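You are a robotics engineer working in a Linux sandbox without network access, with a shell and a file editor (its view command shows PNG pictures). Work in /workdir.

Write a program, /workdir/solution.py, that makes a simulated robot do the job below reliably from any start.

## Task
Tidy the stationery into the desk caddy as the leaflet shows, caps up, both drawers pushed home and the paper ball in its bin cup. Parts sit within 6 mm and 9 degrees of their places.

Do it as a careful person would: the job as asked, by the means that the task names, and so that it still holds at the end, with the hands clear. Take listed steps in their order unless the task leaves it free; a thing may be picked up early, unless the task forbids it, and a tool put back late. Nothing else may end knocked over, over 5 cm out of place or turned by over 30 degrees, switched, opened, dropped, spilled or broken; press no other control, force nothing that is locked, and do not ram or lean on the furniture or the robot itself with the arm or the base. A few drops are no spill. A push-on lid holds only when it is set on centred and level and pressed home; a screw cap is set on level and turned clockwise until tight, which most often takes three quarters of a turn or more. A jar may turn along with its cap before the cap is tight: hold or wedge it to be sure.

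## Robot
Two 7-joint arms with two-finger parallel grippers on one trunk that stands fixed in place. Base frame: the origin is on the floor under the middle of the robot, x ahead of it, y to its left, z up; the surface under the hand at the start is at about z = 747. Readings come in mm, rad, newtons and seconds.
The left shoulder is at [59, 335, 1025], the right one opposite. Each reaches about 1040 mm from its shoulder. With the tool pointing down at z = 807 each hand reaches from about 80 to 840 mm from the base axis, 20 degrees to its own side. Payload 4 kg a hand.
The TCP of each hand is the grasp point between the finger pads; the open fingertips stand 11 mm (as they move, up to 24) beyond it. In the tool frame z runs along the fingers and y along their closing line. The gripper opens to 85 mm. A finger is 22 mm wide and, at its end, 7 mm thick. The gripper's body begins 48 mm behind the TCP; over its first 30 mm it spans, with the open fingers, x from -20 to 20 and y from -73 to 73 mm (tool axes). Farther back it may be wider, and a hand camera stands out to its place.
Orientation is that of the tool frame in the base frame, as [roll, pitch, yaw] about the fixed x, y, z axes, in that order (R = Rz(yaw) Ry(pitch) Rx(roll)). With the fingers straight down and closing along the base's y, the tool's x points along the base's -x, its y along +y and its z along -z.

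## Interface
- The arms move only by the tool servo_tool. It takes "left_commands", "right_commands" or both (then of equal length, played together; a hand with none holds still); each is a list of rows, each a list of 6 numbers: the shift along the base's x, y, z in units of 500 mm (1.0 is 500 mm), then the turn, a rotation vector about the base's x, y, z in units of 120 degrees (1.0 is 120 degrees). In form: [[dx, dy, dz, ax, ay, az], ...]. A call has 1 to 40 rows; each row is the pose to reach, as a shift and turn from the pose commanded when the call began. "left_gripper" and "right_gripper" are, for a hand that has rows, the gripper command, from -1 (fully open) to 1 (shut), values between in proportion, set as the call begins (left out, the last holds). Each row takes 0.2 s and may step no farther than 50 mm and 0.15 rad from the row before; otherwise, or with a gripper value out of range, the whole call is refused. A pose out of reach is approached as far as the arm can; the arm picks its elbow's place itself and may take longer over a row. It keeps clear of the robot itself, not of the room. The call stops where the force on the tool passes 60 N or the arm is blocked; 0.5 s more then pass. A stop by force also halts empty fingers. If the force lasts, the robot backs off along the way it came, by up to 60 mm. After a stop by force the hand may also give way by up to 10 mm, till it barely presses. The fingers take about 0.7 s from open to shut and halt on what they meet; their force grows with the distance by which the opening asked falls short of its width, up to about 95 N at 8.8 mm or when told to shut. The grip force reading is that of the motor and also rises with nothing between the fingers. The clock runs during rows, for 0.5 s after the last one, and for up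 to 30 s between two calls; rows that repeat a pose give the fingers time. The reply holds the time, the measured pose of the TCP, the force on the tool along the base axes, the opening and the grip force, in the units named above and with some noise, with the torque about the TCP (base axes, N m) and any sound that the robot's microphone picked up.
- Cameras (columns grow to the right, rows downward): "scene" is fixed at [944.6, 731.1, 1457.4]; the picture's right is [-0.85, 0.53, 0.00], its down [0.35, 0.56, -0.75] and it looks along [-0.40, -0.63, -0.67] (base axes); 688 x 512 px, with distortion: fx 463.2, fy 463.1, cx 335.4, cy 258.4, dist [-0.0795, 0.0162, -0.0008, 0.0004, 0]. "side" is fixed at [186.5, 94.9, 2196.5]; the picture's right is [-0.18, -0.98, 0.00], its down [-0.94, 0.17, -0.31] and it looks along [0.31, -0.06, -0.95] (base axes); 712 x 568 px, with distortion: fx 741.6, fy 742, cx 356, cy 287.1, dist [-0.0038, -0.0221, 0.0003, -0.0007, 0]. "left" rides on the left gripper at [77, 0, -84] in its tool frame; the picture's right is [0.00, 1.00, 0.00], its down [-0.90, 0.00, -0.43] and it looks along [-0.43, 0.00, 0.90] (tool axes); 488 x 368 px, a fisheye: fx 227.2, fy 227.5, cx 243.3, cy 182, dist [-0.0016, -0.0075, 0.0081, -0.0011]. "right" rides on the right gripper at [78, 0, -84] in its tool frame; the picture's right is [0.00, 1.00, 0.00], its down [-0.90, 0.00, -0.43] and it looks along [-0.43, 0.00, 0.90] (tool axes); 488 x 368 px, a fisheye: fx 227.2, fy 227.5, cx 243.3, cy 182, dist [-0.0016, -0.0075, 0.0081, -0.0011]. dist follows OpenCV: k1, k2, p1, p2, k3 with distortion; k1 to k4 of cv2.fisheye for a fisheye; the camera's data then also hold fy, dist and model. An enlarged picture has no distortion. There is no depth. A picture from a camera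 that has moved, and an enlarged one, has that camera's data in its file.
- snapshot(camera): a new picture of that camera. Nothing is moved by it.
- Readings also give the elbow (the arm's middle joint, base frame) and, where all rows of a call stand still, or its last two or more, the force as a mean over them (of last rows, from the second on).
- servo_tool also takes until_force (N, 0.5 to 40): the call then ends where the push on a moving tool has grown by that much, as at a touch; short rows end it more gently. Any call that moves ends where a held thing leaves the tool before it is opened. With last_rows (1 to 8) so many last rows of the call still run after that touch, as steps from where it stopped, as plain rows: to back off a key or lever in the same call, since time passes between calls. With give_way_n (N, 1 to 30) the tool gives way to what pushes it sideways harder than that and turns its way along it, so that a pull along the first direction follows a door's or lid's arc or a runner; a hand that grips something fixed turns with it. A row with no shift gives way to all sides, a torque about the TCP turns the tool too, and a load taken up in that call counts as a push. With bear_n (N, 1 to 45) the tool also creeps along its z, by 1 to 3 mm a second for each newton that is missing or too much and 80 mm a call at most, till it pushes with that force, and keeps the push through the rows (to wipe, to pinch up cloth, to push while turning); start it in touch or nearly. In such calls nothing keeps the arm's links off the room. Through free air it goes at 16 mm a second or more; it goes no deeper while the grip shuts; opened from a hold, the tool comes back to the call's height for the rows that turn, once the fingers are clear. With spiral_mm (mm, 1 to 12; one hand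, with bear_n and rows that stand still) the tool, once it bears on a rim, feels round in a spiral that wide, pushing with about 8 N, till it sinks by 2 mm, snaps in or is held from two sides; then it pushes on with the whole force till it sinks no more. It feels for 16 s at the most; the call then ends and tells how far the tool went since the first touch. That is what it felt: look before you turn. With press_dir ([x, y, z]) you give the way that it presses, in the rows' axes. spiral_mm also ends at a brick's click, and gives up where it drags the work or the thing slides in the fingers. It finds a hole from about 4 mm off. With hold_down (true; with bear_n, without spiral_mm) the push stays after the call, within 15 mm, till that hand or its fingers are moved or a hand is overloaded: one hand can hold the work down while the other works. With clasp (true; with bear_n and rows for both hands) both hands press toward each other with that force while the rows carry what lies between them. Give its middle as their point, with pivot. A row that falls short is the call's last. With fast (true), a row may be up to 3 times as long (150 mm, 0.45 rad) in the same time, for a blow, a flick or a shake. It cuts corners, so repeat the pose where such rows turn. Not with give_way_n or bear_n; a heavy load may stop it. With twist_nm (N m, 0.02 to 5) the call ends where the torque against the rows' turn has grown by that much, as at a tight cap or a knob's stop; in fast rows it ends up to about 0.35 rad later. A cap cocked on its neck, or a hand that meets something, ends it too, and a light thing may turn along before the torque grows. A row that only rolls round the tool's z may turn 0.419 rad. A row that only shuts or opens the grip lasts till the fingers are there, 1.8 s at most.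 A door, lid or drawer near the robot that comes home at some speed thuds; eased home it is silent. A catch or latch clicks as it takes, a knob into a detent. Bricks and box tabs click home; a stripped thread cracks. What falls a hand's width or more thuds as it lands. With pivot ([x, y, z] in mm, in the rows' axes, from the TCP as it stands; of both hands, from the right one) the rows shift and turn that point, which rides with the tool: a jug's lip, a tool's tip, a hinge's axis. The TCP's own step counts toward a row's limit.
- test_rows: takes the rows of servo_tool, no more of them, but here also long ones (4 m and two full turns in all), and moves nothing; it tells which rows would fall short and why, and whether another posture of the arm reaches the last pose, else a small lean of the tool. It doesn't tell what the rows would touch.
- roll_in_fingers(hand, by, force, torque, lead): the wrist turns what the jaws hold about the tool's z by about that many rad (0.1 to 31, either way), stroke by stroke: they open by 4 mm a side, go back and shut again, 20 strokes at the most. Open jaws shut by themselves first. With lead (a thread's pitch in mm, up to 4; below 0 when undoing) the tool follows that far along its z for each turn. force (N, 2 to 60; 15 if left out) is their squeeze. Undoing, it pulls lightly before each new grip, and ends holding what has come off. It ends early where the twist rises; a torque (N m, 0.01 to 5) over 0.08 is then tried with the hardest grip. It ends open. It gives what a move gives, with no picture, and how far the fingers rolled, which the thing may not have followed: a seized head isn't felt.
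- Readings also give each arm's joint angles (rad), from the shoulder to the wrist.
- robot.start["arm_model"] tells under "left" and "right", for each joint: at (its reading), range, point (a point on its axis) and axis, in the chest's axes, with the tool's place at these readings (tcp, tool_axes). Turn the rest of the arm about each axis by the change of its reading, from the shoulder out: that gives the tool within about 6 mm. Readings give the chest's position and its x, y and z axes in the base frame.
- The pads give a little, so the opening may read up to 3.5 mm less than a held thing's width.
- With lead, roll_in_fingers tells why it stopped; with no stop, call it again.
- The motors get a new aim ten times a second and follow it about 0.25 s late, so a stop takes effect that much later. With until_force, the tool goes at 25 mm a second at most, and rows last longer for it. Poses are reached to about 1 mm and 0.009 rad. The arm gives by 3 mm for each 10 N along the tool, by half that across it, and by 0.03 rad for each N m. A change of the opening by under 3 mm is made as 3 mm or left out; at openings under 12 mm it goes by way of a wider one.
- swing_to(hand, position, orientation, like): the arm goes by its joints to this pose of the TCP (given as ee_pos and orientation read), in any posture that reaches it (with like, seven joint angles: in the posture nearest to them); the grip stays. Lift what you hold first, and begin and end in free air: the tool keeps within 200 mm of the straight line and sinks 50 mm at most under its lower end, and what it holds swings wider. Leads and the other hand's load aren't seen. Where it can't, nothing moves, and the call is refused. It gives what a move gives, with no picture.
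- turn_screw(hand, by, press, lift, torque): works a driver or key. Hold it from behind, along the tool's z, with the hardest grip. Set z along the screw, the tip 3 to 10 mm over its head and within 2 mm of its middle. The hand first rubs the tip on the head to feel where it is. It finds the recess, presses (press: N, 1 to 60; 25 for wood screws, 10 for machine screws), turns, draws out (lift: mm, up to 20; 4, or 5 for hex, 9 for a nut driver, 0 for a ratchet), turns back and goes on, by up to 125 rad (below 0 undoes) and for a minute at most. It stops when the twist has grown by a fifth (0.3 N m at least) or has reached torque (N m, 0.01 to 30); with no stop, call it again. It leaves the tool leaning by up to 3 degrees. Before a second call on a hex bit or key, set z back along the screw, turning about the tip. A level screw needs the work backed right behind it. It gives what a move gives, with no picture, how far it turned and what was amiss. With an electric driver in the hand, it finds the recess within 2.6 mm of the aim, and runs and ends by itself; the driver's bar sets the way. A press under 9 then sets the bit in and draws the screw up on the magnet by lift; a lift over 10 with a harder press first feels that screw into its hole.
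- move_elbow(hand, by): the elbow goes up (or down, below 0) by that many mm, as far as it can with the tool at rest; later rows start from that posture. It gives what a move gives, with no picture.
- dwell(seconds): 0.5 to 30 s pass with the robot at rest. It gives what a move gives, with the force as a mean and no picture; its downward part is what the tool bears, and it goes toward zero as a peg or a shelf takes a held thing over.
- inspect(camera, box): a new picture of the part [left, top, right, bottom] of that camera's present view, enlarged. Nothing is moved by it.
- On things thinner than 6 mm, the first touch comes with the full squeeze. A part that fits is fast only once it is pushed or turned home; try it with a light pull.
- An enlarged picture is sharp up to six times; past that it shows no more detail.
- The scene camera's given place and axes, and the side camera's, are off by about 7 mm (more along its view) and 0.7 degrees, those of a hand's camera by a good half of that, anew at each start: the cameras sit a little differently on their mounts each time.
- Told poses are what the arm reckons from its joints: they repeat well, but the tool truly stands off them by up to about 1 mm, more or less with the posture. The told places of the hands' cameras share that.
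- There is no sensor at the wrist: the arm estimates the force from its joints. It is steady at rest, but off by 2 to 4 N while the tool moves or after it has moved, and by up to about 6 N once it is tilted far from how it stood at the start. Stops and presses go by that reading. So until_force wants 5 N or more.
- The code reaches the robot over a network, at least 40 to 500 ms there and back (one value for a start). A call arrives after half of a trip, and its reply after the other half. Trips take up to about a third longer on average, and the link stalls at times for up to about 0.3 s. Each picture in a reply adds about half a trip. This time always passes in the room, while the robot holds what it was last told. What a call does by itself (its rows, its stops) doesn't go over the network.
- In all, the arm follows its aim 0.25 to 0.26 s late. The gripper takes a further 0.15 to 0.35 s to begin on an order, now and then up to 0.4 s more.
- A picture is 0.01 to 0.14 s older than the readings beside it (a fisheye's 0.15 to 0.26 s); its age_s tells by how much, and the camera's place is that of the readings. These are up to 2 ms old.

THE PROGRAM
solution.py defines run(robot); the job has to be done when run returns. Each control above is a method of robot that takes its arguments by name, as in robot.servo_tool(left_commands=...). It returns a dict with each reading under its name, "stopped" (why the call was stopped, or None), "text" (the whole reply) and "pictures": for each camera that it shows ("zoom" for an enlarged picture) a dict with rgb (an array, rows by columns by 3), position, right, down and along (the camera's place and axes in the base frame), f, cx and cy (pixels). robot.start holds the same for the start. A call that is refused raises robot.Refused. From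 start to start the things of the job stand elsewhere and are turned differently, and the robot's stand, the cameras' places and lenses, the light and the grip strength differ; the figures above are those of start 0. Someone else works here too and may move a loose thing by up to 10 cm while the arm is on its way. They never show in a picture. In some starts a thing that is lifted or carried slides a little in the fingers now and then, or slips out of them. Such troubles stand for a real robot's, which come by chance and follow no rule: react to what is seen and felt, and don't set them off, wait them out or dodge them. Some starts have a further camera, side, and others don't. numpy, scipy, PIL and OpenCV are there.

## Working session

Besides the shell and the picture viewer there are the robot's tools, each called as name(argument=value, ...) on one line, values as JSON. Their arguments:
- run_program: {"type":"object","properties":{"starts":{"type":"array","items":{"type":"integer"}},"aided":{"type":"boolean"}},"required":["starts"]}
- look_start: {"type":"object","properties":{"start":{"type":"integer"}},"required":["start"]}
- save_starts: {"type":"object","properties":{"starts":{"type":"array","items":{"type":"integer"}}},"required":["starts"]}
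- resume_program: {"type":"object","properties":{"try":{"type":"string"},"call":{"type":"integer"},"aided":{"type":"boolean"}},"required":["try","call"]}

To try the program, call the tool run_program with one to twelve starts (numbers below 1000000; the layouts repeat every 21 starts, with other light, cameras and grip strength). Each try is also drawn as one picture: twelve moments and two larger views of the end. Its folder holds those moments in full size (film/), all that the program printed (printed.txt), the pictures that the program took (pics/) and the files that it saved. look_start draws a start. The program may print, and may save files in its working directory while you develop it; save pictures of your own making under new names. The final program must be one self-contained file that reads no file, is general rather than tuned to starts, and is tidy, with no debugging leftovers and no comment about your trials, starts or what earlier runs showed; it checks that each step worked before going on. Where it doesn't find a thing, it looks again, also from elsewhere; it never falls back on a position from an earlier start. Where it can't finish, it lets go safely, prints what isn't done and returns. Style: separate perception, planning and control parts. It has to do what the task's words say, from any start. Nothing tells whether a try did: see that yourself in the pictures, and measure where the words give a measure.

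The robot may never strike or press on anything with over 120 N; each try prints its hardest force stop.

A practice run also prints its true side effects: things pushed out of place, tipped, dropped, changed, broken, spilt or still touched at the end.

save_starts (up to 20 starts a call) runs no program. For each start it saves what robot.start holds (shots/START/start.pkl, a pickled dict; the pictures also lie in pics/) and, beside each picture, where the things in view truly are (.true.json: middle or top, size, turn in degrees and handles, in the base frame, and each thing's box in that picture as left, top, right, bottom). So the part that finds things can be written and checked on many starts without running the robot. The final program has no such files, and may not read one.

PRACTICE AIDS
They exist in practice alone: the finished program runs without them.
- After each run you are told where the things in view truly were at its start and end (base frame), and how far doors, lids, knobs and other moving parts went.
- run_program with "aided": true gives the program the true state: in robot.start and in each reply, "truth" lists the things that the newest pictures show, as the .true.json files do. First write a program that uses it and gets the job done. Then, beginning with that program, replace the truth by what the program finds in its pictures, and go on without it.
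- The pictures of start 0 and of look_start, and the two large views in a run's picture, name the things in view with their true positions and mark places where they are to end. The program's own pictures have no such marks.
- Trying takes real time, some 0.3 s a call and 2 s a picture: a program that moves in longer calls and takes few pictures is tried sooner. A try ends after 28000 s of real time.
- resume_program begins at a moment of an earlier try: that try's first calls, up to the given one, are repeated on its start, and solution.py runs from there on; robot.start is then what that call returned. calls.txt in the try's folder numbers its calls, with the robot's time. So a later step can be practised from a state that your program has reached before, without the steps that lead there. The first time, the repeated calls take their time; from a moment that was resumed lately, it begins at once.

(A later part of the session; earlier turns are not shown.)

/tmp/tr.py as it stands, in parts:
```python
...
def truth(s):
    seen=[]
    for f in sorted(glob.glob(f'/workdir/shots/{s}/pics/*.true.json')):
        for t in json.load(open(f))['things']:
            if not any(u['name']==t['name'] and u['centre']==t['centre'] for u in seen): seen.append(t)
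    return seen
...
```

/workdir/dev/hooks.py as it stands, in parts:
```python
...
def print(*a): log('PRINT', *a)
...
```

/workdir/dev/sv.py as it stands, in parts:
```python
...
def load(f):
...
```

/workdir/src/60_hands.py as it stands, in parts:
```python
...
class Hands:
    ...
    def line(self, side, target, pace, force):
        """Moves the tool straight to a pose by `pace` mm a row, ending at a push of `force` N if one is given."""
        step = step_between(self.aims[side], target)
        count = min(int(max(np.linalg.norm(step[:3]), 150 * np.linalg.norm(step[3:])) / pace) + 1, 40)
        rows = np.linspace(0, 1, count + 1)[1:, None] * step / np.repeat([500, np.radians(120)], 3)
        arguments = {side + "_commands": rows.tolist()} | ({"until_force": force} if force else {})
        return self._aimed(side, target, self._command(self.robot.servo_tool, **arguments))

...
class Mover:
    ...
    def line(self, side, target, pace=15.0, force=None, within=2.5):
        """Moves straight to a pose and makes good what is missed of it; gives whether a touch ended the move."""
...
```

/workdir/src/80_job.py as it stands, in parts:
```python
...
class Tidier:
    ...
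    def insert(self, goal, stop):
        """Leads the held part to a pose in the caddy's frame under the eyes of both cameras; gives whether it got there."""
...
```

View /workdir/my/a.png

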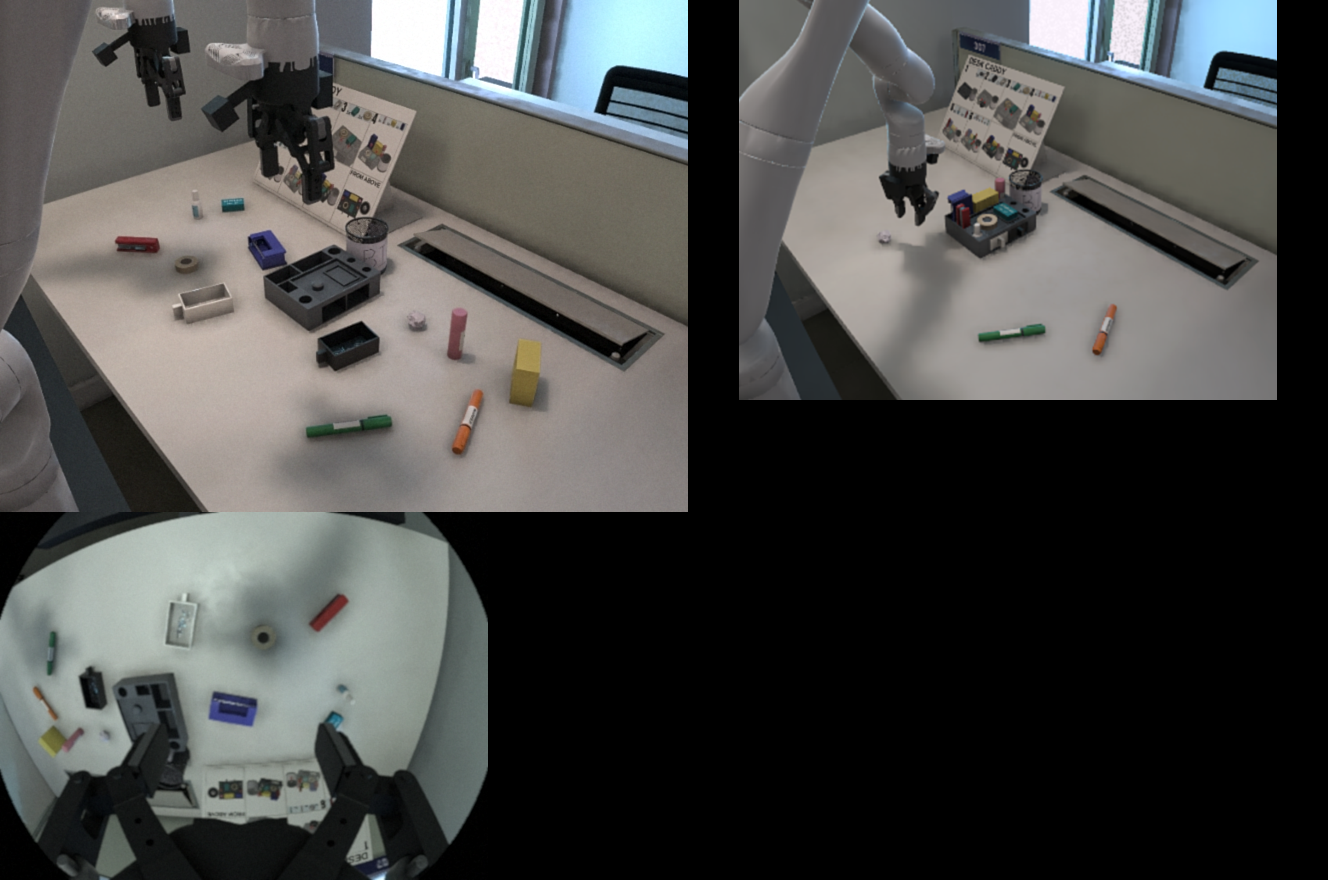

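```bash
cd /workdir && cat dev/rect.py | head -60; cat /tmp/tr.py; python3 - <<'E'
import sys; sys.path.insert(0,'/tmp')
import json,glob
import numpy as np
for s in range(21):
    T={}
    for ss in (s,s+21):
      for f in glob.glob(f'/workdir/shots/{ss}/pics/*.true.json'):
        d=json.load(open(f))
        if s==0 and not T: print(str(d)[:600])
        items=d if isinstance(d,list) else d.get('things',d)
        for t in items:
            p=t.get('middle') or t.get('top')
            T[(t['name'],round(p[0]/20),round(p[1]/20))]=p
    P=np.array([p for k,p in T.items() if 'leaflet' not in k[0] and 'flap' not in k[0]])
    L=[p for k,p in T.items() if 'leaflet' in k[0]]
    print(s,len(P),P.min(0).round(),P.max(0).round(),L[:1], {k[0] for k in T}-{'board marker','clip drawer','desk caddy','paste stick','paper ball','memo block','sticky tape','staple box','pocket punch','pocket stapler','correction fluid','desk caddy leaflet'})
E
```

```text
import numpy as np,cv2
def rectify(projf,rgb,O,U,V,ur,vr,k=5,grid=10,gain=True):
    """plane O+u*U+v*V; image x=u, y=-v"""
    u,v=np.meshgrid(np.arange(ur[0],ur[1],1/k),np.arange(vr[1],vr[0],-1/k))
    P=np.asarray(O)+u[...,None]*np.asarray(U)+v[...,None]*np.asarray(V)
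    px=projf(P.reshape(-1,3)).reshape(u.shape+(2,)).astype(np.float32)
    im=cv2.remap(rgb[:,:,::-1],px[...,0],px[...,1],cv2.INTER_CUBIC)
    if gain: im=np.clip(255*(im/np.percentile(im,99))**0.6,0,255).astype(np.uint8)
    o=im.copy()
    for a in range(int(np.ceil(ur[0]/grid))*grid,int(ur[1]),grid):
        x=int(round((a-ur[0])*k)); cv2.line(o,(x,0),(x,o.shape[0]),(0,0,255) if a==0 else (255,200,0),1); 
    for a in range(int(np.ceil(vr[0]/grid))*grid,int(vr[1]),grid):
        y=int(round((vr[1]-a)*k)); cv2.line(o,(0,y),(o.shape[1],y),(0,0,255) if a==0 else (255,200,0),1)
    im=cv2.addWeighted(im,0.7,o,0.3,0)
    for a in range(int(np.ceil(ur[0]/grid))*grid,int(ur[1]),grid*(1 if k*grid>35 else 2)): cv2.putText(im,str(a),(int((a-ur[0])*k)-8,10),0,0.35,(0,0,255),1)
    for a in range(int(np.ceil(vr[0]/grid))*grid,int(vr[1]),grid): cv2.putText(im,str(a),(0,int((vr[1]-a)*k)+3),0,0.35,(0,0,255),1)
    return im
def pin(p):
    def f(P):
        c=(P-p['position'])@np.array([p['right'],p['down'],p['along']]).T
        return np.c_[p['cx']+p['f']*c[:,0]/c[:,2],p['cy']+p['f']*c[:,1]/c[:,2]]
    return f
import json,glob,pickle,sys
def truth(s):
    seen=[]
    for f in sorted(glob.glob(f'/workdir/shots/{s}/pics/*.true.json')):
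        for t in json.load(open(f))['things']:
            if not any(u['name']==t['name'] and u['centre']==t['centre'] for u in seen): seen.append(t)
    return seen
if __name__=='__main__':
  for s in map(int,sys.argv[1:]):
    d=pickle.load(open(f'/workdir/shots/{s}/start.pkl','rb'))
    print('start',s,list(d['pictures']),d['left_ee_pos'],d['right_ee_pos'], d['pictures']['scene']['position'])
    for t in sorted(truth(s),key=lambda t:t['name']): print('  ',t['name'],t['centre'],t['size'],t['yaw'],t['tilt'],t['foot_top_z'], {k:v for k,v in t.items() if k not in('name','centre','size','yaw','tilt','foot_top_z','box')} or '')
{'time_s': 0.0, 'things': [{'name': 'desk caddy', 'centre': [715.0, -39.0, 794.0], 'size': [253.0, 133.0, 93.0], 'yaw': -82.0, 'tilt': 0, 'foot_top_z': [747.0, 840.0], 'box': [308, 201, 438, 304]}, {'name': 'pocket punch', 'centre': [471.0, 182.0, 764.0], 'size': [96.0, 54.0, 33.0], 'yaw': -16.0, 'tilt': 0, 'foot_top_z': [747.0, 781.0], 'box': [272, 363, 306, 417]}, {'name': 'pocket stapler', 'centre': [440.0, 316.0, 761.0], 'size': [91.0, 20.0, 28.0], 'yaw': 23.0, 'tilt': 0, 'foot_top_z': [747.0, 775.0], 'box': [205, 395, 239, 441]}, {'name': 'memo block', 'centre': [831.0, 6.0, 782.0], 'sizeTraceback (most recent call last):
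  File "<stdin>", line 13, in <module>
TypeError: 'NoneType' object is not subscriptable
```

```bash
cd /workdir && cat > dev/ends.py <<'E'
import sys; sys.path.insert(0,'/tmp')
from tr import truth
import pickle,numpy as np,cv2
def proj(p,P):
    c=(P-p['position'])@np.array([p['right'],p['down'],p['along']]).T
    r=np.hypot(c[:,0],c[:,1]);th=np.arctan2(r,c[:,2]);k=p['dist']
    td=th*(1+k[0]*th**2+k[1]*th**4+k[2]*th**6+k[3]*th**8)
    return np.c_[p['cx']+p['f']*td*c[:,0]/r,p['cy']+p['f']*td*c[:,1]/r]
ims=[]
for s in range(21):
    d=pickle.load(open(f'shots/{s}/start.pkl','rb')); T=truth(s)+(truth(s+21) if s+21<40 else [])
    P=np.array([t['centre'] for t in T if 'leaflet' not in t['name']]); L=[t for t in T if 'leaflet' in t['name']][0]
    z=T[0]['foot_top_z'][0]
    print(s,P.min(0)[:2],P.max(0)[:2],L['centre'],L['yaw'])
    k=0.22
    x,y=np.meshgrid(np.arange(1100,100,-1/k),np.arange(1100,-1100,-1/k),indexing='ij')
    W=np.stack([x,y,x*0+z],-1).reshape(-1,3); im=np.zeros(x.shape+(3,),np.uint8)
    for side,m in(('left',y>0),('right',y<=0)):
        p=d['pictures'][side]; px=proj(p,W).reshape(x.shape+(2,)).astype('f4')
        im[m]=cv2.remap(p['rgb'][:,:,::-1],px[...,0],px[...,1],cv2.INTER_LINEAR)[m]
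    im=np.clip(255*(im/np.percentile(im,99))**0.7,0,255).astype('u1')
    for yy,c in ((max(P[:,1].max()+300,620),(0,0,255)),(min(P[:,1].min()-210,-560),(0,0,255)),(700,(0,255,0)),(-700,(0,255,0))):
        u=int((1100-yy)*k); cv2.line(im,(u,0),(u,im.shape[0] if c[2] else 30),c,1)
    cv2.putText(im,str(s),(2,14),0,0.5,(0,255,255),1); ims.append(im)
cv2.imwrite('my/a.png',np.vstack([np.hstack(ims[i:i+3]) for i in range(0,21,3)]))
E
python3 dev/ends.py
```

```text
0 [ 440. -395.] [831. 423.] [850.0, 360.0, 884.0] -79.0
1 [ 400. -429.] [793. 412.] [914.0, 254.0, 890.0] -92.0Traceback (most recent call last):
  File "/workdir/dev/ends.py", line 12, in <module>
    P=np.array([t['centre'] for t in T if 'leaflet' not in t['name']]); L=[t for t in T if 'leaflet' in t['name']][0]
                                                                          ~~~~~~~~~~~~~~~~~~~~~~~~~~~~~~~~~~~~~~~~^^^
IndexError: list index out of range
```

```bash
cd /workdir && sed -i "s/L=\[t for t in T if 'leaflet' in t\['name'\]\]\[0\]/L=([t for t in T if 'leaflet' in t['name']]+[dict(centre=0,yaw=0)])[0]/" dev/ends.py && python3 dev/ends.py
```

```text
0 [ 440. -395.] [831. 423.] [850.0, 360.0, 884.0] -79.0
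1 [ 400. -429.] [793. 412.] [914.0, 254.0, 890.0] -92.0
2 [ 458. -510.] [821. 365.] 0 0
3 [ 517. -423.] [872. 425.] 0 0
4 [ 467. -606.] [837. 145.] 0 0
5 [ 454. -593.] [798. 295.] 0 0
6 [ 458. -482.] [814. 409.] 0 0
7 [ 430. -392.] [817. 467.] [900.0, 274.0, 870.0] -83.0
8 [ 465. -298.] [810. 477.] 0 0
9 [ 433. -477.] [883. 359.] 0 0
10 [ 483. -351.] [865. 459.] 0 0
11 [ 423. -387.] [759. 465.] 0 0
12 [ 375. -264.] [807. 536.] [888.0, 421.0, 887.0] -83.0
13 [ 369. -392.] [775. 413.] 0 0
14 [ 359. -588.] [754. 288.] 0 0
15 [ 406. -500.] [725. 307.] [871.0, 194.0, 890.0] -86.0
16 [ 431. -410.] [770. 446.] 0 0
17 [ 536. -526.] [872. 271.] 0 0
18 [ 396. -457.] [771. 398.] 0 0
19 [ 433. -468.] [763. 399.] 0 0
20 [ 459. -374.] [792. 437.] 0 0
```

View /workdir/my/a.png

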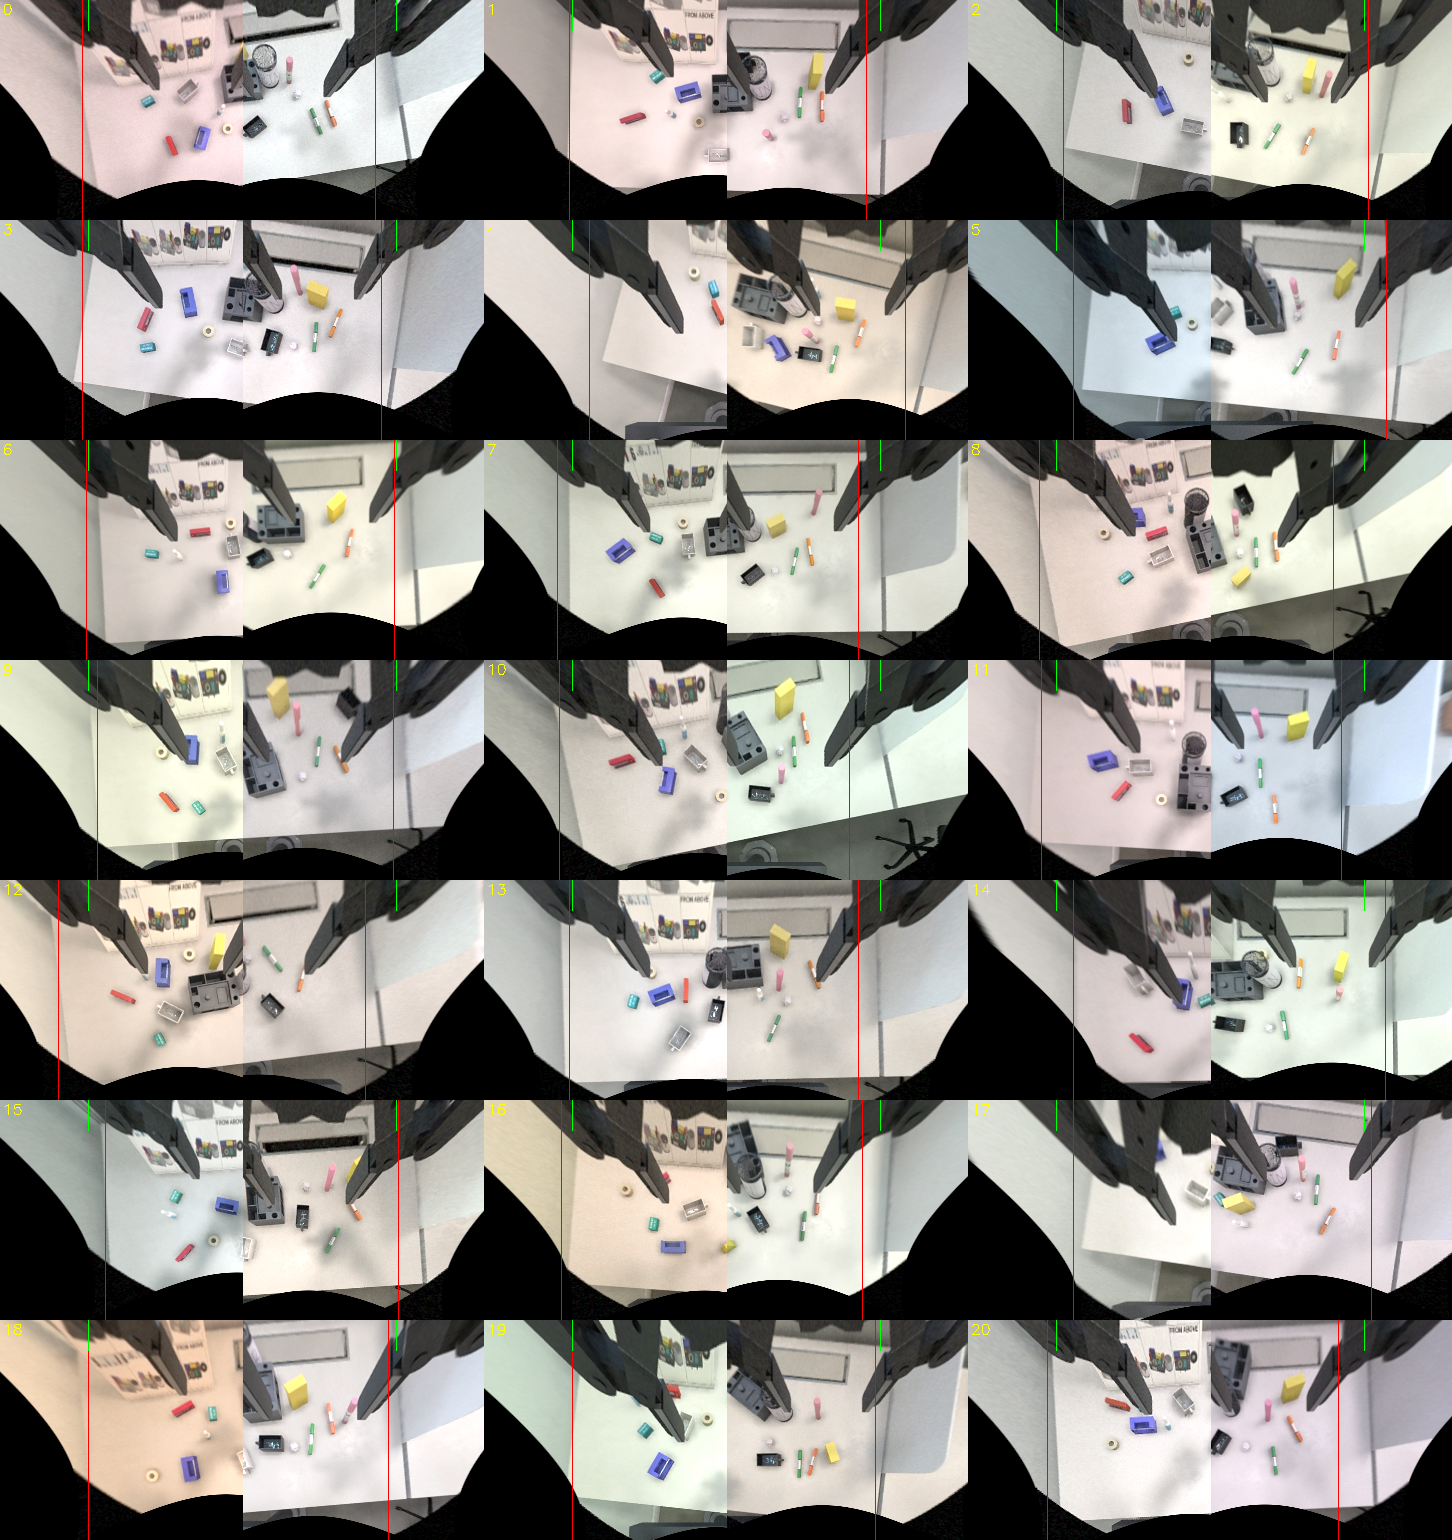

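```bash
cd /workdir && cat src/70_scout.py
```

```text
# ======================================================================================
# The job
# ======================================================================================

class Scout:
    """Moves the hand cameras about to find the things and to keep the beliefs about them true."""

    SURE = 0.45     # the grade from which a thing counts as found
    GONE = 0.28     # the support under which a thing isn't where it is expected
    SEARCH_ORDER = ("punch", "stapler", "memo block", "staple box", "paste stick", "green marker", "orange marker",
                    "black drawer", "tape", "grey drawer", "correction fluid", "paper ball")
    AREA = np.array([(300, -720), (980, 700)])

    def __init__(self, hands, mover, desk):
        self.hands, self.mover, self.desk = hands, mover, desk

    def look(self, points, sought, wish, sides=SIDES, distances=(230, 300, 400), staying=0.0):
        sides = [side for side in sides if not self.mover.holds(side)]
        return self.hands.zoom(self.mover.face(points, sought, wish, sides, distances, staying), points)

    def survey(self, height=480):
        """Overlapping views of the desk from above."""
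        views = []
        for side in (side for side in SIDES if not self.mover.holds(side)):
            arm = self.hands.arms[side]
            for x, y, tilt in ((480, 90, 15), (720, 90, 28), (720, 280, 28), (720, 470, 28), (480, 280, 15), (480, 470, 15)):
                axes = turn(EY, -np.radians(tilt)) @ np.diag([1.0, -1, -1])
                eye = np.array([x, arm.outward * y, self.desk.level + height])
                self.mover.go(side, [frame(axes, eye - axes @ arm.camera[:3, 3])])
                views.append(self.hands.picture(side, (144, 10, 344, 210), height + 20))
        return views

    def explore(self):
        """Finds the leaflet, the caddy and the parts, and how the cameras truly sit."""
        desk, tiles = self.desk, self.survey()
        for camera in self.hands.cameras.values():
            camera.white = np.median([view.image[::8, ::8] for view in tiles if view.camera is camera], (0, 1, 2))
        desk.leaflet = find_leaflet(tiles, desk.level) or Solids()
        self.find_caddy(tiles)
        self.calibrate()
        parts, grades = sorted(desk.parts, key=lambda part: self.SEARCH_ORDER.index(part.kind.name)), {}
        for part in parts:
            part.scale = desk.caddy.scale
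            for grades[part], part.pose in self.candidates(part, tiles, self.AREA, part.kind.ups[:1])[:1]:
                part.known = True
            dev_note('tiles', part, round(grades.get(part, 0), 2))  #DEV
        doubtful = [part for part in parts if grades.get(part, 0) < 0.6 or part.kind.name in self.SEARCH_ORDER[-2:]]
        desk.fence([desk.caddy, *(part for part in parts if part not in doubtful)], 120)
        for part in doubtful:
            if not (part.known and self.examine(part)):
                self.search(part, tiles, self.AREA)
        desk.fence([desk.caddy, *desk.loose()])

    def find_caddy(self, tiles):
        desk, ranked = self.desk, []
        for pose in sightings(desk.caddy, tiles, desk.leaflet, *self.AREA, desk.level, [EZ])[:3]:
            guess = Thing(desk.caddy.kind, pose)
            views = [view for view in tiles if view.shows(guess.middle[None], desk.leaflet)[0]]
            fit([guess], views, {guess: doubt(10, (0.5, 0.5, 3), 0.03)} | fresh_errors(views, 2, 0.3),
                desk.leaflet, (8, 5, 3, 1.5))
            ranked.append((grade(guess, views, desk.leaflet), guess))
            fresh_errors(views)
        dev_note('caddy', None, [round(c[0], 2) for c in ranked])  #DEV
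        if not ranked:
            raise Setback("the caddy isn't to be seen")
        best = best_first(ranked)[0][1]
        desk.caddy.pose, desk.caddy.scale = best.pose, best.scale
        desk.caddy.known = desk.caddy.oriented = True

    def calibrate(self):
        """Measures the caddy, the desk's height and the cameras' mounts together, from widely differing views."""
        desk, caddy, views = self.desk, self.desk.caddy, []
        for side in SIDES[::-1]:
            own = []
            for distances in ((330, 400), (450, 520), (300, 360), (380, 480)):
                own.append(self.look(caddy.outside(), [caddy], unlike(own, caddy.middle), [side], distances, 9))
            self.mover.park(side, caddy.pose)
            views += own
        score = fit_mounts(caddy, views, desk.leaflet)
        dev_note('calibrated', caddy, round(score, 2), caddy.pose[2, 3].round(1), [step_between(np.eye(4), c.pose) * [1, 1, 1, 57, 57, 57] for c in self.hands.cameras.values()])  #DEV
        dev_show('cal', [caddy], views, desk.leaflet)  #DEV
        if score < 0.5:
            for camera in self.hands.cameras.values():
                camera.pose = np.eye(4)
            raise Setback("the views of the caddy don't agree")
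        desk.level = apply(caddy.pose, grid((-85, 85), (-65, 65), [0]) * caddy.scale)[:, 2].min()

    def others(self, thing):
        """The solids that may hide a thing."""
        return self.desk.solids(thing, grow=0.5)

    def rank(self, thing, poses, views, reaches=(4, 2, 1, 0.5), measure=grade):
        """Each pose of a resting thing fitted to the views, with its grade, the best first."""
        others, ranked = self.others(thing), []
        for pose in poses:
            guess = Thing(thing.kind, pose, thing.scale)
            seen = views if len(views) < 5 else best_views(guess.middle, views, others, 4)
            tilt = 2.0 if guess.solids().bounds()[0][2] > self.desk.level + 3 else 0.2
            fit([guess], seen, {guess: doubt((5, 5, 0.7), (tilt, tilt, 6))}, others, reaches)
            ranked.append((measure(guess, seen, others), guess.pose))
        return best_first(ranked)

    def candidates(self, thing, views, area, ups, level=None):
        """Graded poses at which a thing may rest, clear of the other things, on the desk or at a level in the caddy."""
        desk = self.desk
        poses = sightings(thing, views, self.others(thing), *area, level or desk.level, ups)
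        taken = sum((other.solids() for other in desk.loose() + [desk.caddy] * (not level) if other is not thing), Solids())
        poses = [pose for pose in poses if np.mean(taken.clearance(thing.skin(pose)) < -3) < 0.2]
        return self.rank(thing, poses, views, (4, 2, 1.2))

    def examine(self, thing):
        """Looks closely at a resting thing, settles its pose and which way round it lies; gives whether it is there."""
        first = unlike([], thing.middle) if thing.oriented else along_axis(thing.broadside, 45)
        views = [self.look(thing.outside(8), [thing], first)]
        while True:
            views.append(self.look(thing.outside(8), [thing], unlike(views, thing.middle)))
            if thing.oriented:
                ranked = self.rank(thing, [thing.pose], views, measure=support)
                if ranked[0][0] < 0.65:
                    ranked = best_first(ranked + self.rank(thing, shoves(thing, views), views, measure=support))[:1]
            else:
                ranked = self.rank(thing, thing.nearby(), views)
                ranked = [ranked[0], *(entry for entry in ranked if likeness_gap(thing, entry[1], ranked[0][1])[1] > 90)]
            best, thing.pose = ranked[0]
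            dev_note('examine', thing, thing.oriented, [round(c[0], 2) for c in ranked])  #DEV
            clear = best > self.SURE and all(other < best - 0.04 for other, _ in ranked[1:])
            if clear or len(views) == 4 or best < 0.6 * self.SURE:
                dev_show('examine', [thing], views, self.others(thing))  #DEV
                thing.known = thing.oriented = best > self.SURE
                thing.strayed &= not thing.known
                return thing.known

    def search(self, thing, views, area):
        """Seeks a thing on any of its sides, on the desk and on the caddy, and examines the likeliest places."""
        desk, ups = self.desk, thing.kind.ups
        tries = [(area, ups[:1], None), (area, ups[1:], None)]
        if thing is not desk.caddy:
            top = np.clip(np.array(desk.caddy.solids().bounds())[:, :2], *area)
            tries += [(top, ups, desk.caddy.pose[2, 3] + height) for height in (TRAY, CADDY_TOP, FLOOR)]
        last, doubtful = thing.pose, []
        thing.known = thing.oriented = False

        def confirmed(pose):
            thing.pose, thing.known = pose, True
            if not self.examine(thing):
                thing.pose = last
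            return thing.known

        for attempt in tries:
            ranked = self.candidates(thing, views, *attempt)
            dev_note('search', None, thing.kind.name, [(round(c[0], 2), c[1][:3, 3].round()) for c in ranked])  #DEV
            if any(confirmed(pose) for score, pose in ranked[:3] if score > self.SURE):
                return True
            doubtful += [entry for entry in ranked if 0.2 < entry[0] <= self.SURE]
        return any(confirmed(pose) for _, pose in best_first(doubtful)[:4])

    def find(self, thing):
        """Finds a thing that isn't where it was thought to be: near there first, then anywhere."""
        if thing.strayed:
            place, reach = np.r_[thing.middle[:2], self.desk.level + 15], 100 + min(thing.radius, 60)
            points, views = place + reach * grid((-1, 0, 1), (-1, 0, 1), [0]), []
            for _ in range(2):
                views.append(self.look(points, [], from_above(unlike(views, place)), distances=(390, 450)))
            if self.search(thing, views, np.array([place[:2] - reach, place[:2] + reach])):
                return
        if not self.search(thing, self.survey(), self.AREA):
            thing.strayed = False
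            raise Setback(f"the {thing.kind.name} isn't to be seen")

    def locate(self, thing):
        """Makes sure of a resting thing's pose, seeking it if it has gone."""
        if thing.known and not self.examine(thing):
            thing.lose()
        if not thing.known:
            self.find(thing)
        if thing is self.desk.caddy:
            self.desk.follow_caddy()

    def recall(self):
        """Finds again whatever has strayed."""
        for thing in [self.desk.caddy, *self.desk.parts]:
            if thing.strayed:
                self.locate(thing)

    def glance(self, thing, side):
        """A resting thing's pose as one camera sees it from where it is; None if the thing isn't there."""
        view = self.hands.zoom(side, thing.outside(6))
        score, pose = self.rank(thing, [thing.pose], [view], (3, 1.5, 0.8), support)[0]
        distance, angle = likeness_gap(thing, pose, thing.pose)
        dev_note('glance', thing, round(score, 2), round(distance, 1), round(angle, 1))  #DEV
        dev_show('glance', [Thing(thing.kind, pose, thing.scale)], [view], self.others(thing))  #DEV
        return pose if score > self.GONE and distance < 4 and angle < 6 else None

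    def audit(self, part):
        """Checks those things round a part and round the caddy that the cameras can see from where they are."""
        desk = self.desk
        for thing in [desk.caddy, *desk.loose()]:
            near = min(np.linalg.norm(thing.middle - site.middle) for site in (part, desk.caddy)) < 260
            sides = [side for side in SIDES if self.mover.unseen(side, thing.outside(3), thing) < 0.3]
            if thing is not part and near and sides and all(self.glance(thing, side) is None for side in sides):
                self.locate(thing)

    def widened(self, view):
        """A view just taken, and one of the whole caddy from the same place."""
        return [view, self.hands.zoom(view.camera.side, self.desk.caddy.outside())]

    def measure_held(self, watching=False, caddy=False):
        """Measures how the part sits in the hand: by its own camera and, if `watching`, by the other one too.

        With `caddy`, the caddy is measured in the same views. Gives how far the part had slid (mm, degrees).
        """
        hands, desk, hold = self.hands, self.desk, self.mover.hold
        part, tool = hold.part, hands.pose(hold.side)
        things, points = ([part, desk.caddy], np.r_[part.outside(3), desk.mouth(part)]) if caddy else ([part], part.outside(8))
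        views = [hands.zoom(hold.side, points)]
        if watching:
            views.append(self.look(points, [part], across_grip(tool, views[0].eye - points.mean(0)), staying=-0.4))
        if caddy:
            views = [each for view in views for each in self.widened(view)]

        def fitted(thing, pose, others):
            for each in things:
                each.pose = pose if each is thing else others[each]
            doubts = {part: doubt((3, 0.5, 3), (0.6, 4, 0.6), axes=tool[:3, :3])} | fresh_errors(views)
            if caddy:
                doubts[desk.caddy] = doubt((1.5, 1.5, 0.3), (0.05, 0.05, 0.5))
            fit(things, views, doubts, desk.solids(*things), (3, 1.5, 0.8, 0.5))
            return support(thing, views, self.others(thing)), thing.pose

        def settle(thing, expected, rivals):
            """Fits a thing where it is expected and, if that isn't convincing, at rival poses; gives the support."""
            before = {each: each.pose for each in things}
            score, pose = fitted(thing, expected, before)
            if score > 0.6 or thing.kind.leeway > 10:
                return score
            thing.pose = expected
            ranked = [(score + 0.05, pose), *(fitted(thing, rival, before) for rival in rivals())]
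            return fitted(thing, best_first(ranked)[0][1], before)[0]

        expected = tool @ hold.inside
        settle(part, expected, lambda: slips(part, tool, views))
        caddy_gone = caddy and settle(desk.caddy, desk.caddy.pose, lambda: shoves(desk.caddy, views)) < self.GONE
        hold.inside = inverse(tool) @ part.pose
        desk.follow_caddy()
        dev_note('held', part, round(support(part, views, self.others(part)), 2), step_between(expected, part.pose) * [1, 1, 1, 57, 57, 57], caddy and round(support(desk.caddy, views, self.others(desk.caddy)), 2))  #DEV
        dev_show('held', things, views, desk.solids(*things))  #DEV
        self.mover.check_hold()
        if caddy_gone:
            desk.caddy.strayed = True
            raise Setback("the caddy isn't where it was")
        return likeness_gap(part, expected, part.pose)

    def measure_drawer(self, drawer):
        """Measures a drawer in its bay together with the caddy."""
        desk, points = self.desk, self.desk.mouth(drawer)
        views = self.widened(self.look(points, [drawer], along_axis(desk.caddy.pose[:3, 0], 55)))
        views += self.widened(self.look(points, [drawer], unlike(views, points.mean(0))))
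        doubts = {drawer: doubt((0.6, 3, 0.4), (0.4, 0.3, 0.6), axes=desk.caddy.pose[:3, :3]),
                  desk.caddy: doubt((2, 2, 0.3), (0.05, 0.05, 1))} | fresh_errors(views)
        fit([drawer, desk.caddy], views, doubts, desk.solids(drawer, desk.caddy), (4, 2, 1, 0.5))
        desk.settle(drawer)
        desk.follow_caddy()
        dev_note('drawer', drawer, np.round(desk.offset(drawer), 1), round(support(drawer, views, self.others(drawer)), 2))  #DEV
        dev_show('drawer', [drawer, desk.caddy], views, desk.solids(drawer, desk.caddy))  #DEV

    def review(self):
        """Looks over the caddy once more; a part that has left its place no longer counts as put away."""
        desk, caddy = self.desk, self.desk.caddy
        self.locate(caddy)
        points, views = np.r_[caddy.outside(), caddy.middle + [80 * EZ]], []
        for _ in range(3):
            views.append(self.look(points, [caddy, *desk.parts], from_above(unlike(views, caddy.middle)), distances=(400,)))
        for part in (part for part in desk.parts if part.seated):
            if part.kind.slides:
                self.measure_drawer(part)
                continue
            score, pose = self.rank(part, [part.pose], views, (3, 1.5, 0.8), support)[0]
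            dev_note('review', part, round(score, 2), np.round(likeness_gap(part, pose, part.pose), 1))  #DEV
            if score < self.SURE or likeness_gap(part, pose, part.pose)[0] > 3:
                self.locate(part)
                desk.settle(part)
        dev_show('review', desk.parts, views, caddy.solids())  #DEV
```

```bash
cd /workdir && cat dev/t_plan.py; sed -n 235,395p src/22_kit.py; grep -n "def find_leaflet" -A32 src/32_search.py
```

```text
exec(open('/workdir/dev/sv.py').read())
from tr import truth
def world(n):
    T=truth(n); st=pickle.load(open(f'/workdir/shots/{n}/start.pkl','rb')); th,Z,s=true_things(T)
    d=Desk(); d.level=Z
    for t in [d.caddy]+d.parts:
        u=th.get(t.kind.name)
        if u is not None: t.pose,t.scale,t.known=u.pose,s,True
    f=f'/workdir/runs/011_start{n+42}/views.pkl'
    L=[t for t in (survey_truth(pickle.load(open(f,'rb'))) if os.path.exists(f) else T) if 'leaflet' in t['name']]
    if L:
        L=L[0]; R=turn(EZ,np.radians(L['yaw'])); w=L['size'][0]/2+30
        d.leaflet=block((-w,-10,-180),(w,340,4)).placed(frame(R@turn(EX,np.radians(60)),np.r_[L['centre'][:2],Z]-R[:,1]*L['size'][1]/2))
    d.fence([d.caddy]+d.parts)
    return d,{h:Arm(h,st) for h in('left','right')}
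def desc(r): return f"{r.side[0]}{np.degrees(np.arccos(-r.tool[2,2])):.0f}"
def aside(P,b,shun):
    R,c=P.plan(b,P.rests(b,shun))
    if R: b.pose=R[-1].stop.pose
    return f' [{b.kind.name[:5]} {c:.1f}]'
if __name__=='__main__':
  for n in map(int,sys.argv[1:]):
    d,arms=world(n); P=Planner(arms,d); line=f'{n} awk {P.awkwardness(d.caddy.pose[None])[0]:.0f}:'; t0=time.time()
    for p in d.parts:
        if not p.known: line+=f' {p.kind.name[:5]}?'; continue
        B=P.blockers(p)
        if B is None:
            path=P.haul(); B,sol=P.swept(path); m=d.caddy.middle
            for b in B: line+=aside(P,b,sol)
            side,g=P.handle(path); d.caddy.pose=path[-1]; d.follow_caddy(); d.fence([d.caddy]+d.parts)
            line+=f' HAUL({p.kind.name[:5]}) {side} {(d.caddy.middle-m)[:2].round()} {np.degrees(step_between(path[0],path[-1])[5]):.0f} awk {P.awkwardness(d.caddy.pose[None])[0]:.0f} ({time.time()-t0:.0f}s)'
            B=P.blockers(p) or []
        for b in B: line+=aside(P,b,d.footprint(d.caddy.pose)+p.solids())
        R,c=P.plan(p,P.seats(p))
        if c>3.4 or p.kind.slides: line+=f" {p.kind.name[:5]} {c:.1f} "+('>'.join(desc(r) for r in R)+f'/w{R[-1].width:.0f}' if R else '')+';'
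        if p.kind.slides and R: line+=f' push {P.push(p,R[-1].stop.out+12)[0]:.1f}'
        p.pose=d.seat(p); d.settle(p)
    print(line,f'({time.time()-t0:.0f}s)',flush=True)
class Unknown:
    """A pose and a size that fits to the pictures may change."""

    def __init__(self, pose=None, scale=1.0):
        self.pose = np.eye(4) if pose is None else np.array(pose)
        self.scale = scale


class Thing(Unknown):
    """The caddy or one of the parts, as the robot believes it to be."""

    def __init__(self, kind, pose=None, scale=1.0):
        super().__init__(pose, scale)
        self.kind, self.shape = kind, kind.shape
        self.known = pose is not None
        self.oriented = False    # it is settled which way round it lies
        self.strayed = False     # it has left its pose, and is likely somewhere near
        self.stowed = None       # its pose in the caddy's frame, once it is in its place

    @property
    def seated(self):
        return self.stowed is not None

    def lose(self):
        self.known, self.oriented, self.strayed, self.stowed = False, False, True, None

    def solids(self, grow=0.0):
        return self.shape.solids.placed(self.pose, self.scale, grow)

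    def screen(self, grow):
        return self.shape.screen.placed(self.pose, self.scale, grow)

    @property
    def middle(self):
        return apply(self.pose, [self.shape.centre * self.scale])[0]

    @property
    def radius(self):
        low, high = self.shape.solids.bounds()
        return np.linalg.norm(high - low) / 2 * self.scale

    def resting(self, up, yaws):
        """Its poses with that axis up and its middle over the origin of a level top, at each of the yaws."""
        tipped = frame(aligning(up, EZ))
        bottom = self.shape.solids.placed(tipped, self.scale).bounds()[0][2]
        middle = apply(tipped, [self.shape.centre * self.scale])[0]
        return frame(turn(EZ, yaws)) @ shifted(tipped, -np.r_[middle[:2], bottom])

    def skin(self, pose):
        return carried(pose, as_balls(self.shape.skin * self.scale, 1.0))

    def outside(self, margin=0.0):
        """Points on the box round it that a camera should see."""
        low, high = np.array(self.shape.solids.bounds()) * self.scale + [[-margin], [margin]]
        points = apply(self.pose, grid(*np.linspace(low, high, 3).T))
        points[:, 2] = np.maximum(points[:, 2], self.solids().bounds()[0][2] + 3)
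        return points

    @property
    def broadside(self):
        """The level direction across its longest level extent."""
        extents = self.pose[:3, :3] * np.ptp(self.shape.solids.bounds(), axis=0)
        return np.cross(EZ, extents[:, np.linalg.norm(extents[:2], axis=0).argmax()])

    def nearby(self):
        """Its pose, and those that are easily taken for it: shifted lengthwise, or after a half turn on the spot."""
        turned = frame(turn(EZ, np.pi), self.middle * (2, 2, 0)) @ self.pose
        if likeness_gap(self, self.pose, turned)[1] < 90:
            return [self.pose]
        lengthwise = unit(np.cross(EZ, self.broadside))
        return [shifted(pose, shift * lengthwise) for pose in (self.pose, turned) for shift in (0, -6, 6, -13, 13)]


class Desk:
    """All that the robot believes about the desk."""

    def __init__(self):
        self.level = 750.0
        self.caddy = Thing(Kind("caddy", caddy_shape()))
        self.steps = [[Thing(kind) for kind in step] for step in leaflet_steps()]
        self.parts = [part for step in self.steps for part in step]
        self.leaflet = Solids()
        self.unseen = block((640, -1500, 0), (2000, 1500, self.level + 300)) + block(
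            (200, -1500, 0), (2000, 1500, self.level + 120))
        self.ground = np.zeros((0, 2))     # points that are known to lie over the desk's top

    def solids(self, *without, grow=0.0):
        things = [thing for thing in [self.caddy, *self.parts] if thing.known and thing not in without]
        return sum((thing.solids(grow) for thing in things), self.leaflet)

    def obstacles(self, *without):
        """What the hands keep clear of: the things, the places where strayed ones may be, and the unseen room."""
        solids = self.solids(*without) + self.unseen
        for thing in [self.caddy, *self.parts]:
            if thing.strayed and not thing.known:
                middle, reach = thing.middle[:2], 100 + thing.radius
                solids += block(np.r_[middle - reach, 0], np.r_[middle + reach, self.level + 100], True)
        return solids

    def loose(self):
        return [part for part in self.parts if part.known and not part.seated]

    def seat(self, part, out=0.0):
        """Where the part belongs, or so far out of there."""
        kind, scale = part.kind, self.caddy.scale
        return self.caddy.pose @ frame(kind.seat[:3, :3], kind.seat[:3, 3] * scale + out * kind.way)

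    def way(self, part):
        return self.caddy.pose[:3, :3] @ part.kind.way

    def offset(self, part):
        """How far a part is short of its seat and beside the way there (mm), and turned from it (degrees)."""
        seat, way = self.seat(part), self.way(part)
        shift = part.middle - apply(seat, [part.shape.centre * part.scale])[0]
        return shift @ way, np.linalg.norm(np.cross(shift, way)), likeness_gap(part, part.pose, seat)[1]

    def at_home(self, part):
        out, beside, angle = self.offset(part)
        return -4 < out < part.kind.leeway and beside < max(part.kind.leeway, 4) and angle < 7 and part.known

    def in_bay(self, part):
        out, beside, angle = self.offset(part)
        return part.kind.slides and -4 < out < 60 and beside < 4 and angle < 7

    def settle(self, part):
        """Counts a part as put away, or no longer, by where it lies; gives whether it is."""
        part.stowed = inverse(self.caddy.pose) @ part.pose if self.at_home(part) else None
        return part.seated

    def follow_caddy(self):
        for part in self.parts:
            if part.seated:
                part.pose = self.caddy.pose @ part.stowed

    def mouth(self, part):
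        """Points on the caddy round the opening that a part goes into."""
        middle = apply(self.seat(part), [part.shape.centre * part.scale])[0]
        x, y, _ = apply(inverse(self.caddy.pose), [middle])[0] / self.caddy.scale
        if part.kind.slides:
            points = grid(x + np.array([-45, 0, 45]), [FRONT - 1], (3, 25, CADDY_TOP + 1))
        else:
            points = grid(x + np.array([-45, 0, 45]), y + np.array([-45, 0, 45]), [CADDY_TOP + 1])
        return apply(self.caddy.pose, points * self.caddy.scale)

    def footprint(self, pose):
        """The room that the caddy takes at a pose, with what the drawers need before it until they are in."""
        ahead = 20 if all(part.seated for part in self.parts if part.kind.slides) else 135
        solids = block((-90, FRONT, -10), (90, -FRONT, 100)) + block((-62, FRONT - ahead, -10), (62, FRONT, 100))
        solids += block(np.r_[np.subtract(CUP, 42), -10], np.r_[np.add(CUP, 42), 100], True)
        return solids.placed(pose, self.caddy.scale)

    def fence(self, things, headroom=0.0):
        """Keeps the hands over the part of the desk where those things lie, and so far above it."""
        self.ground = np.array([thing.middle[:2] for thing in things])
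        low, high, top = self.ground.min(0), self.ground.max(0), self.level + 420
        far = max(high[0] + 130, self.caddy.middle[0] + 290, 930)
        self.unseen = (block((far, -1500, 0), (2000, 1500, top)) + block((-500, -1500, 0), (170, 1500, top - 200))
                       + block((0, -1500, 0), (2000, min(low[1] - 210, -560), top))
                       + block((0, max(high[1] + 300, 620), 0), (2000, 1500, top)))
        if headroom:
            self.unseen += block((0, -1500, 0), (2000, 1500, self.level + headroom))
131:def find_leaflet(views, level):
132-    """The leaflet's leaning board, with the stand behind it, as a solid; None if no such board shows."""
133-    points = common_points(views)
134-    points = points[(points[:, 2] > level + 15) & (points[:, 2] < level + 330)]
135-    board, rng = points[:0], np.random.default_rng(0)
136-    for _ in range(600 if len(points) > 12 else 0):
137-        a, b, c = points[rng.choice(len(points), 3, replace=False)]
138-        normal = unit(np.cross(b - a, c - a))
139-        on = points[np.abs((points - a) @ normal) < 5]
140-        if 0.2 < abs(normal[2]) < 0.85 and len(on) > len(board):
141-            board = on
142-    if len(board) < 25:
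143-        return None
144-    centre = board.mean(0)
145-    normal = np.linalg.svd(board - centre, full_matrices=False)[2][2]
146-    normal *= np.sign(normal[2])
147-    along = unit(np.cross(EZ, normal))
148-    up = np.cross(normal, along)
149-    places = np.sort((board - centre) @ along)
150-    run = max(np.split(places, np.flatnonzero(np.diff(places) > 60) + 1), key=len)
151-    margin = max(30, (430 - np.ptp(run)) / 1.5)
152-    foot, top = (level + np.array([0, 295]) - centre[2]) / up[2]
153-    slab = block((run[0] - margin, foot - 10, -180), (run[-1] + margin, top, 4))
154-    return slab.placed(frame(np.c_[along, up, normal], centre))
```

```bash
cd /workdir && cat dev/sv.py; ls runs | tr '\n' ' '; ls runs/011_start46; sed -n 1,60p src/20_shape.py; grep -n "ground\|unseen" src/44_plan.py src/42_grips.py
```

```text
exec(open('/workdir/dev/lib.py').read())
from sheet import sheet
SURVEYS=sorted(glob.glob('/workdir/runs/01[01]_start*/views.pkl'))
KINDS={k.name:k for st in leaflet_steps() for k in st}; KINDS['caddy']=Kind('caddy',caddy_shape())
def survey_truth(V):
    seen=[]
    for v in V:
        for t in v['truth'] or []:
            if not any(u['name']==t['name'] and u['centre']==t['centre'] for u in seen): seen.append(t)
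    return seen
NAMES={'desk caddy':'caddy','pocket punch':'punch','pocket stapler':'stapler','sticky tape':'tape'}
def true_things(T):
    c=[t for t in T if t['name']=='desk caddy'][0]; s=c['size'][0]/263.5
    Z=np.mean([t['foot_top_z'][0] for t in T if t['name'] in('pocket punch','pocket stapler','memo block','staple box')]); out={}
    dr=sorted([t for t in T if t['name']=='clip drawer'],key=lambda t:t['centre'][1])
    mk=sorted([t for t in T if t['name']=='board marker'],key=lambda t:t['yaw'])
    for t in T:
        if 'leaflet' in t['name'] or 'flap' in t['name']: continue
        n=NAMES.get(t['name'],t['name']); R=turn(EZ,np.radians(t['yaw'])); p=np.r_[t['centre'][:2],Z]
        if n=='clip drawer': n='black drawer' if t is dr[0] else 'grey drawer'
        if n=='caddy': p=p-R[:,0]*42*s+[0,0,t['centre'][2]-48.2*s-Z]
        if n=='board marker':
            n='green marker' if t is mk[0] else 'orange marker'; R=R@turn(EX,-np.pi/2); p=p+EZ*8.3*s-R[:,2]*63.4*s
        out[n]=Thing(KINDS[n],frame(R,p),s)
    return out,Z,s

def load(f):
    V=pickle.load(open(f,'rb')); T=survey_truth(V); th,Z,s=true_things(T)
    cams={h:Camera(h) for h in('left','right')}
    for v in V: v['v']=View(v['pic'],v['tool'][v['hand']],cams[v['hand']],NOBALLS,500)
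    tiles=[v['v'] for v in V if v['tag']=='tile']
    for h,c in cams.items(): c.white=np.median(np.concatenate([v.image[::8,::8].reshape(-1,3) for v in tiles if v.camera is c]),0)
    L=[t for t in T if 'leaflet' in t['name']][0]
    return V,th,Z,s,cams,tiles,L
004_start1 005_start1 006_start0 006_start10 006_start11 006_start12 006_start2 006_start3 006_start4 006_start5 006_start6 006_start7 006_start8 006_start9 007_start7 008_start7 009_start42 010_start42 011_start44 011_start45 011_start46 011_start47 011_start55 011_start56 011_start57 011_start58 011_start59 011_start60 011_start61 011_start62 012_start1 013_start1 014_start1 015_start64 015_start74 015_start76 015_start83 016_start20 017_start63 017_start65 017_start66 017_start67 017_start69 017_start79 018_start63 018_start65 018_start66 018_start67 018_start69 018_start79 019_start63 020_start69 020_start79 021_start63 022_start63 022_start69 022_start79 023_start68 023_start70 023_start71 023_start72 023_start78 023_start80 024_start68 024_start71 025_start70 025_start72 025_start73 025_start75 025_start78 025_start80 calls.txt
film.png
log.txt
printed.txt
solution.py
views.pkl
# ======================================================================================
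# The caddy and its parts (mm, at nominal size; the whole kit shares one measured scale)
# ======================================================================================

class Shape:
    """A thing as solids, with points along its edges and coloured patches on its faces.

    An edge point holds its place, the edge's direction, the normals of the two faces that meet
    there and the radius that rounds it. The outline of a round thing has no face normals.
    """

    def __init__(self, spacing=3.0, slack=0.45):
        self.spacing, self.slack = spacing, slack
        self.solids = Solids()
        self.edges = np.zeros((0, 13))
        self.patches = np.zeros((0, 6))
        self.colours = np.zeros(0, str)

    @cached_property
    def centre(self):
        return np.mean(self.solids.bounds(), 0)

    @cached_property
    def bulk(self):
        """The solids that the fingers meet."""
        return self.solids

    @cached_property
    def screen(self):
        """The solids that may hide its own edges."""
        return self.solids

    @cached_property
    def skin(self):
        """Points spread over the bulk, to tell what the thing would touch."""
        low, high = self.bulk.bounds()
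        points = grid(*(np.linspace(a, b, 2 * int((b - a) / 22) + 3) for a, b in zip(low, high)))
        return points[np.abs(self.bulk.clearance(as_balls(points)) + 1) < 3]

    def _edge(self, points, along, first, second, radius):
        columns = np.broadcast_arrays(points, along, first, second)
        self.edges = np.r_[self.edges, np.c_[np.hstack(columns), np.full(len(points), radius)]]

    def _spread(self, length, spacing=None):
        count = max(2, int(round(length / (spacing or self.spacing))))
        return (np.arange(count)[:, None] + 0.5) / count

    def _patch(self, points, normals, colour):
        if colour:
            self.patches = np.r_[self.patches, np.hstack(np.broadcast_arrays(points, normals))]
            self.colours = np.r_[self.colours, [colour] * len(points)]

    def line(self, start, end, first, second, radius=0.0):
        way = np.subtract(end, start)
        self._edge(start + self._spread(np.linalg.norm(way)) * way, unit(way), first, second, radius)

    def ring(self, centre, radius, face, side, fillet=0.0):
        """A circle round the z axis between a flat face (+1 up, -1 down, 0 none) and a wall (+1 outer, -1 inner)."""
        angle = 2 * np.pi * self._spread(max(2 * np.pi * radius, 20 * self.spacing))
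        out = np.cos(angle) * EX + np.sin(angle) * EY
src/44_plan.py:49:        hull = cv2.convexHull(desk.ground.astype(np.float32))
src/44_plan.py:166:        room = (desk.leaflet + desk.unseen).clearance(as_balls(points), 130)
```

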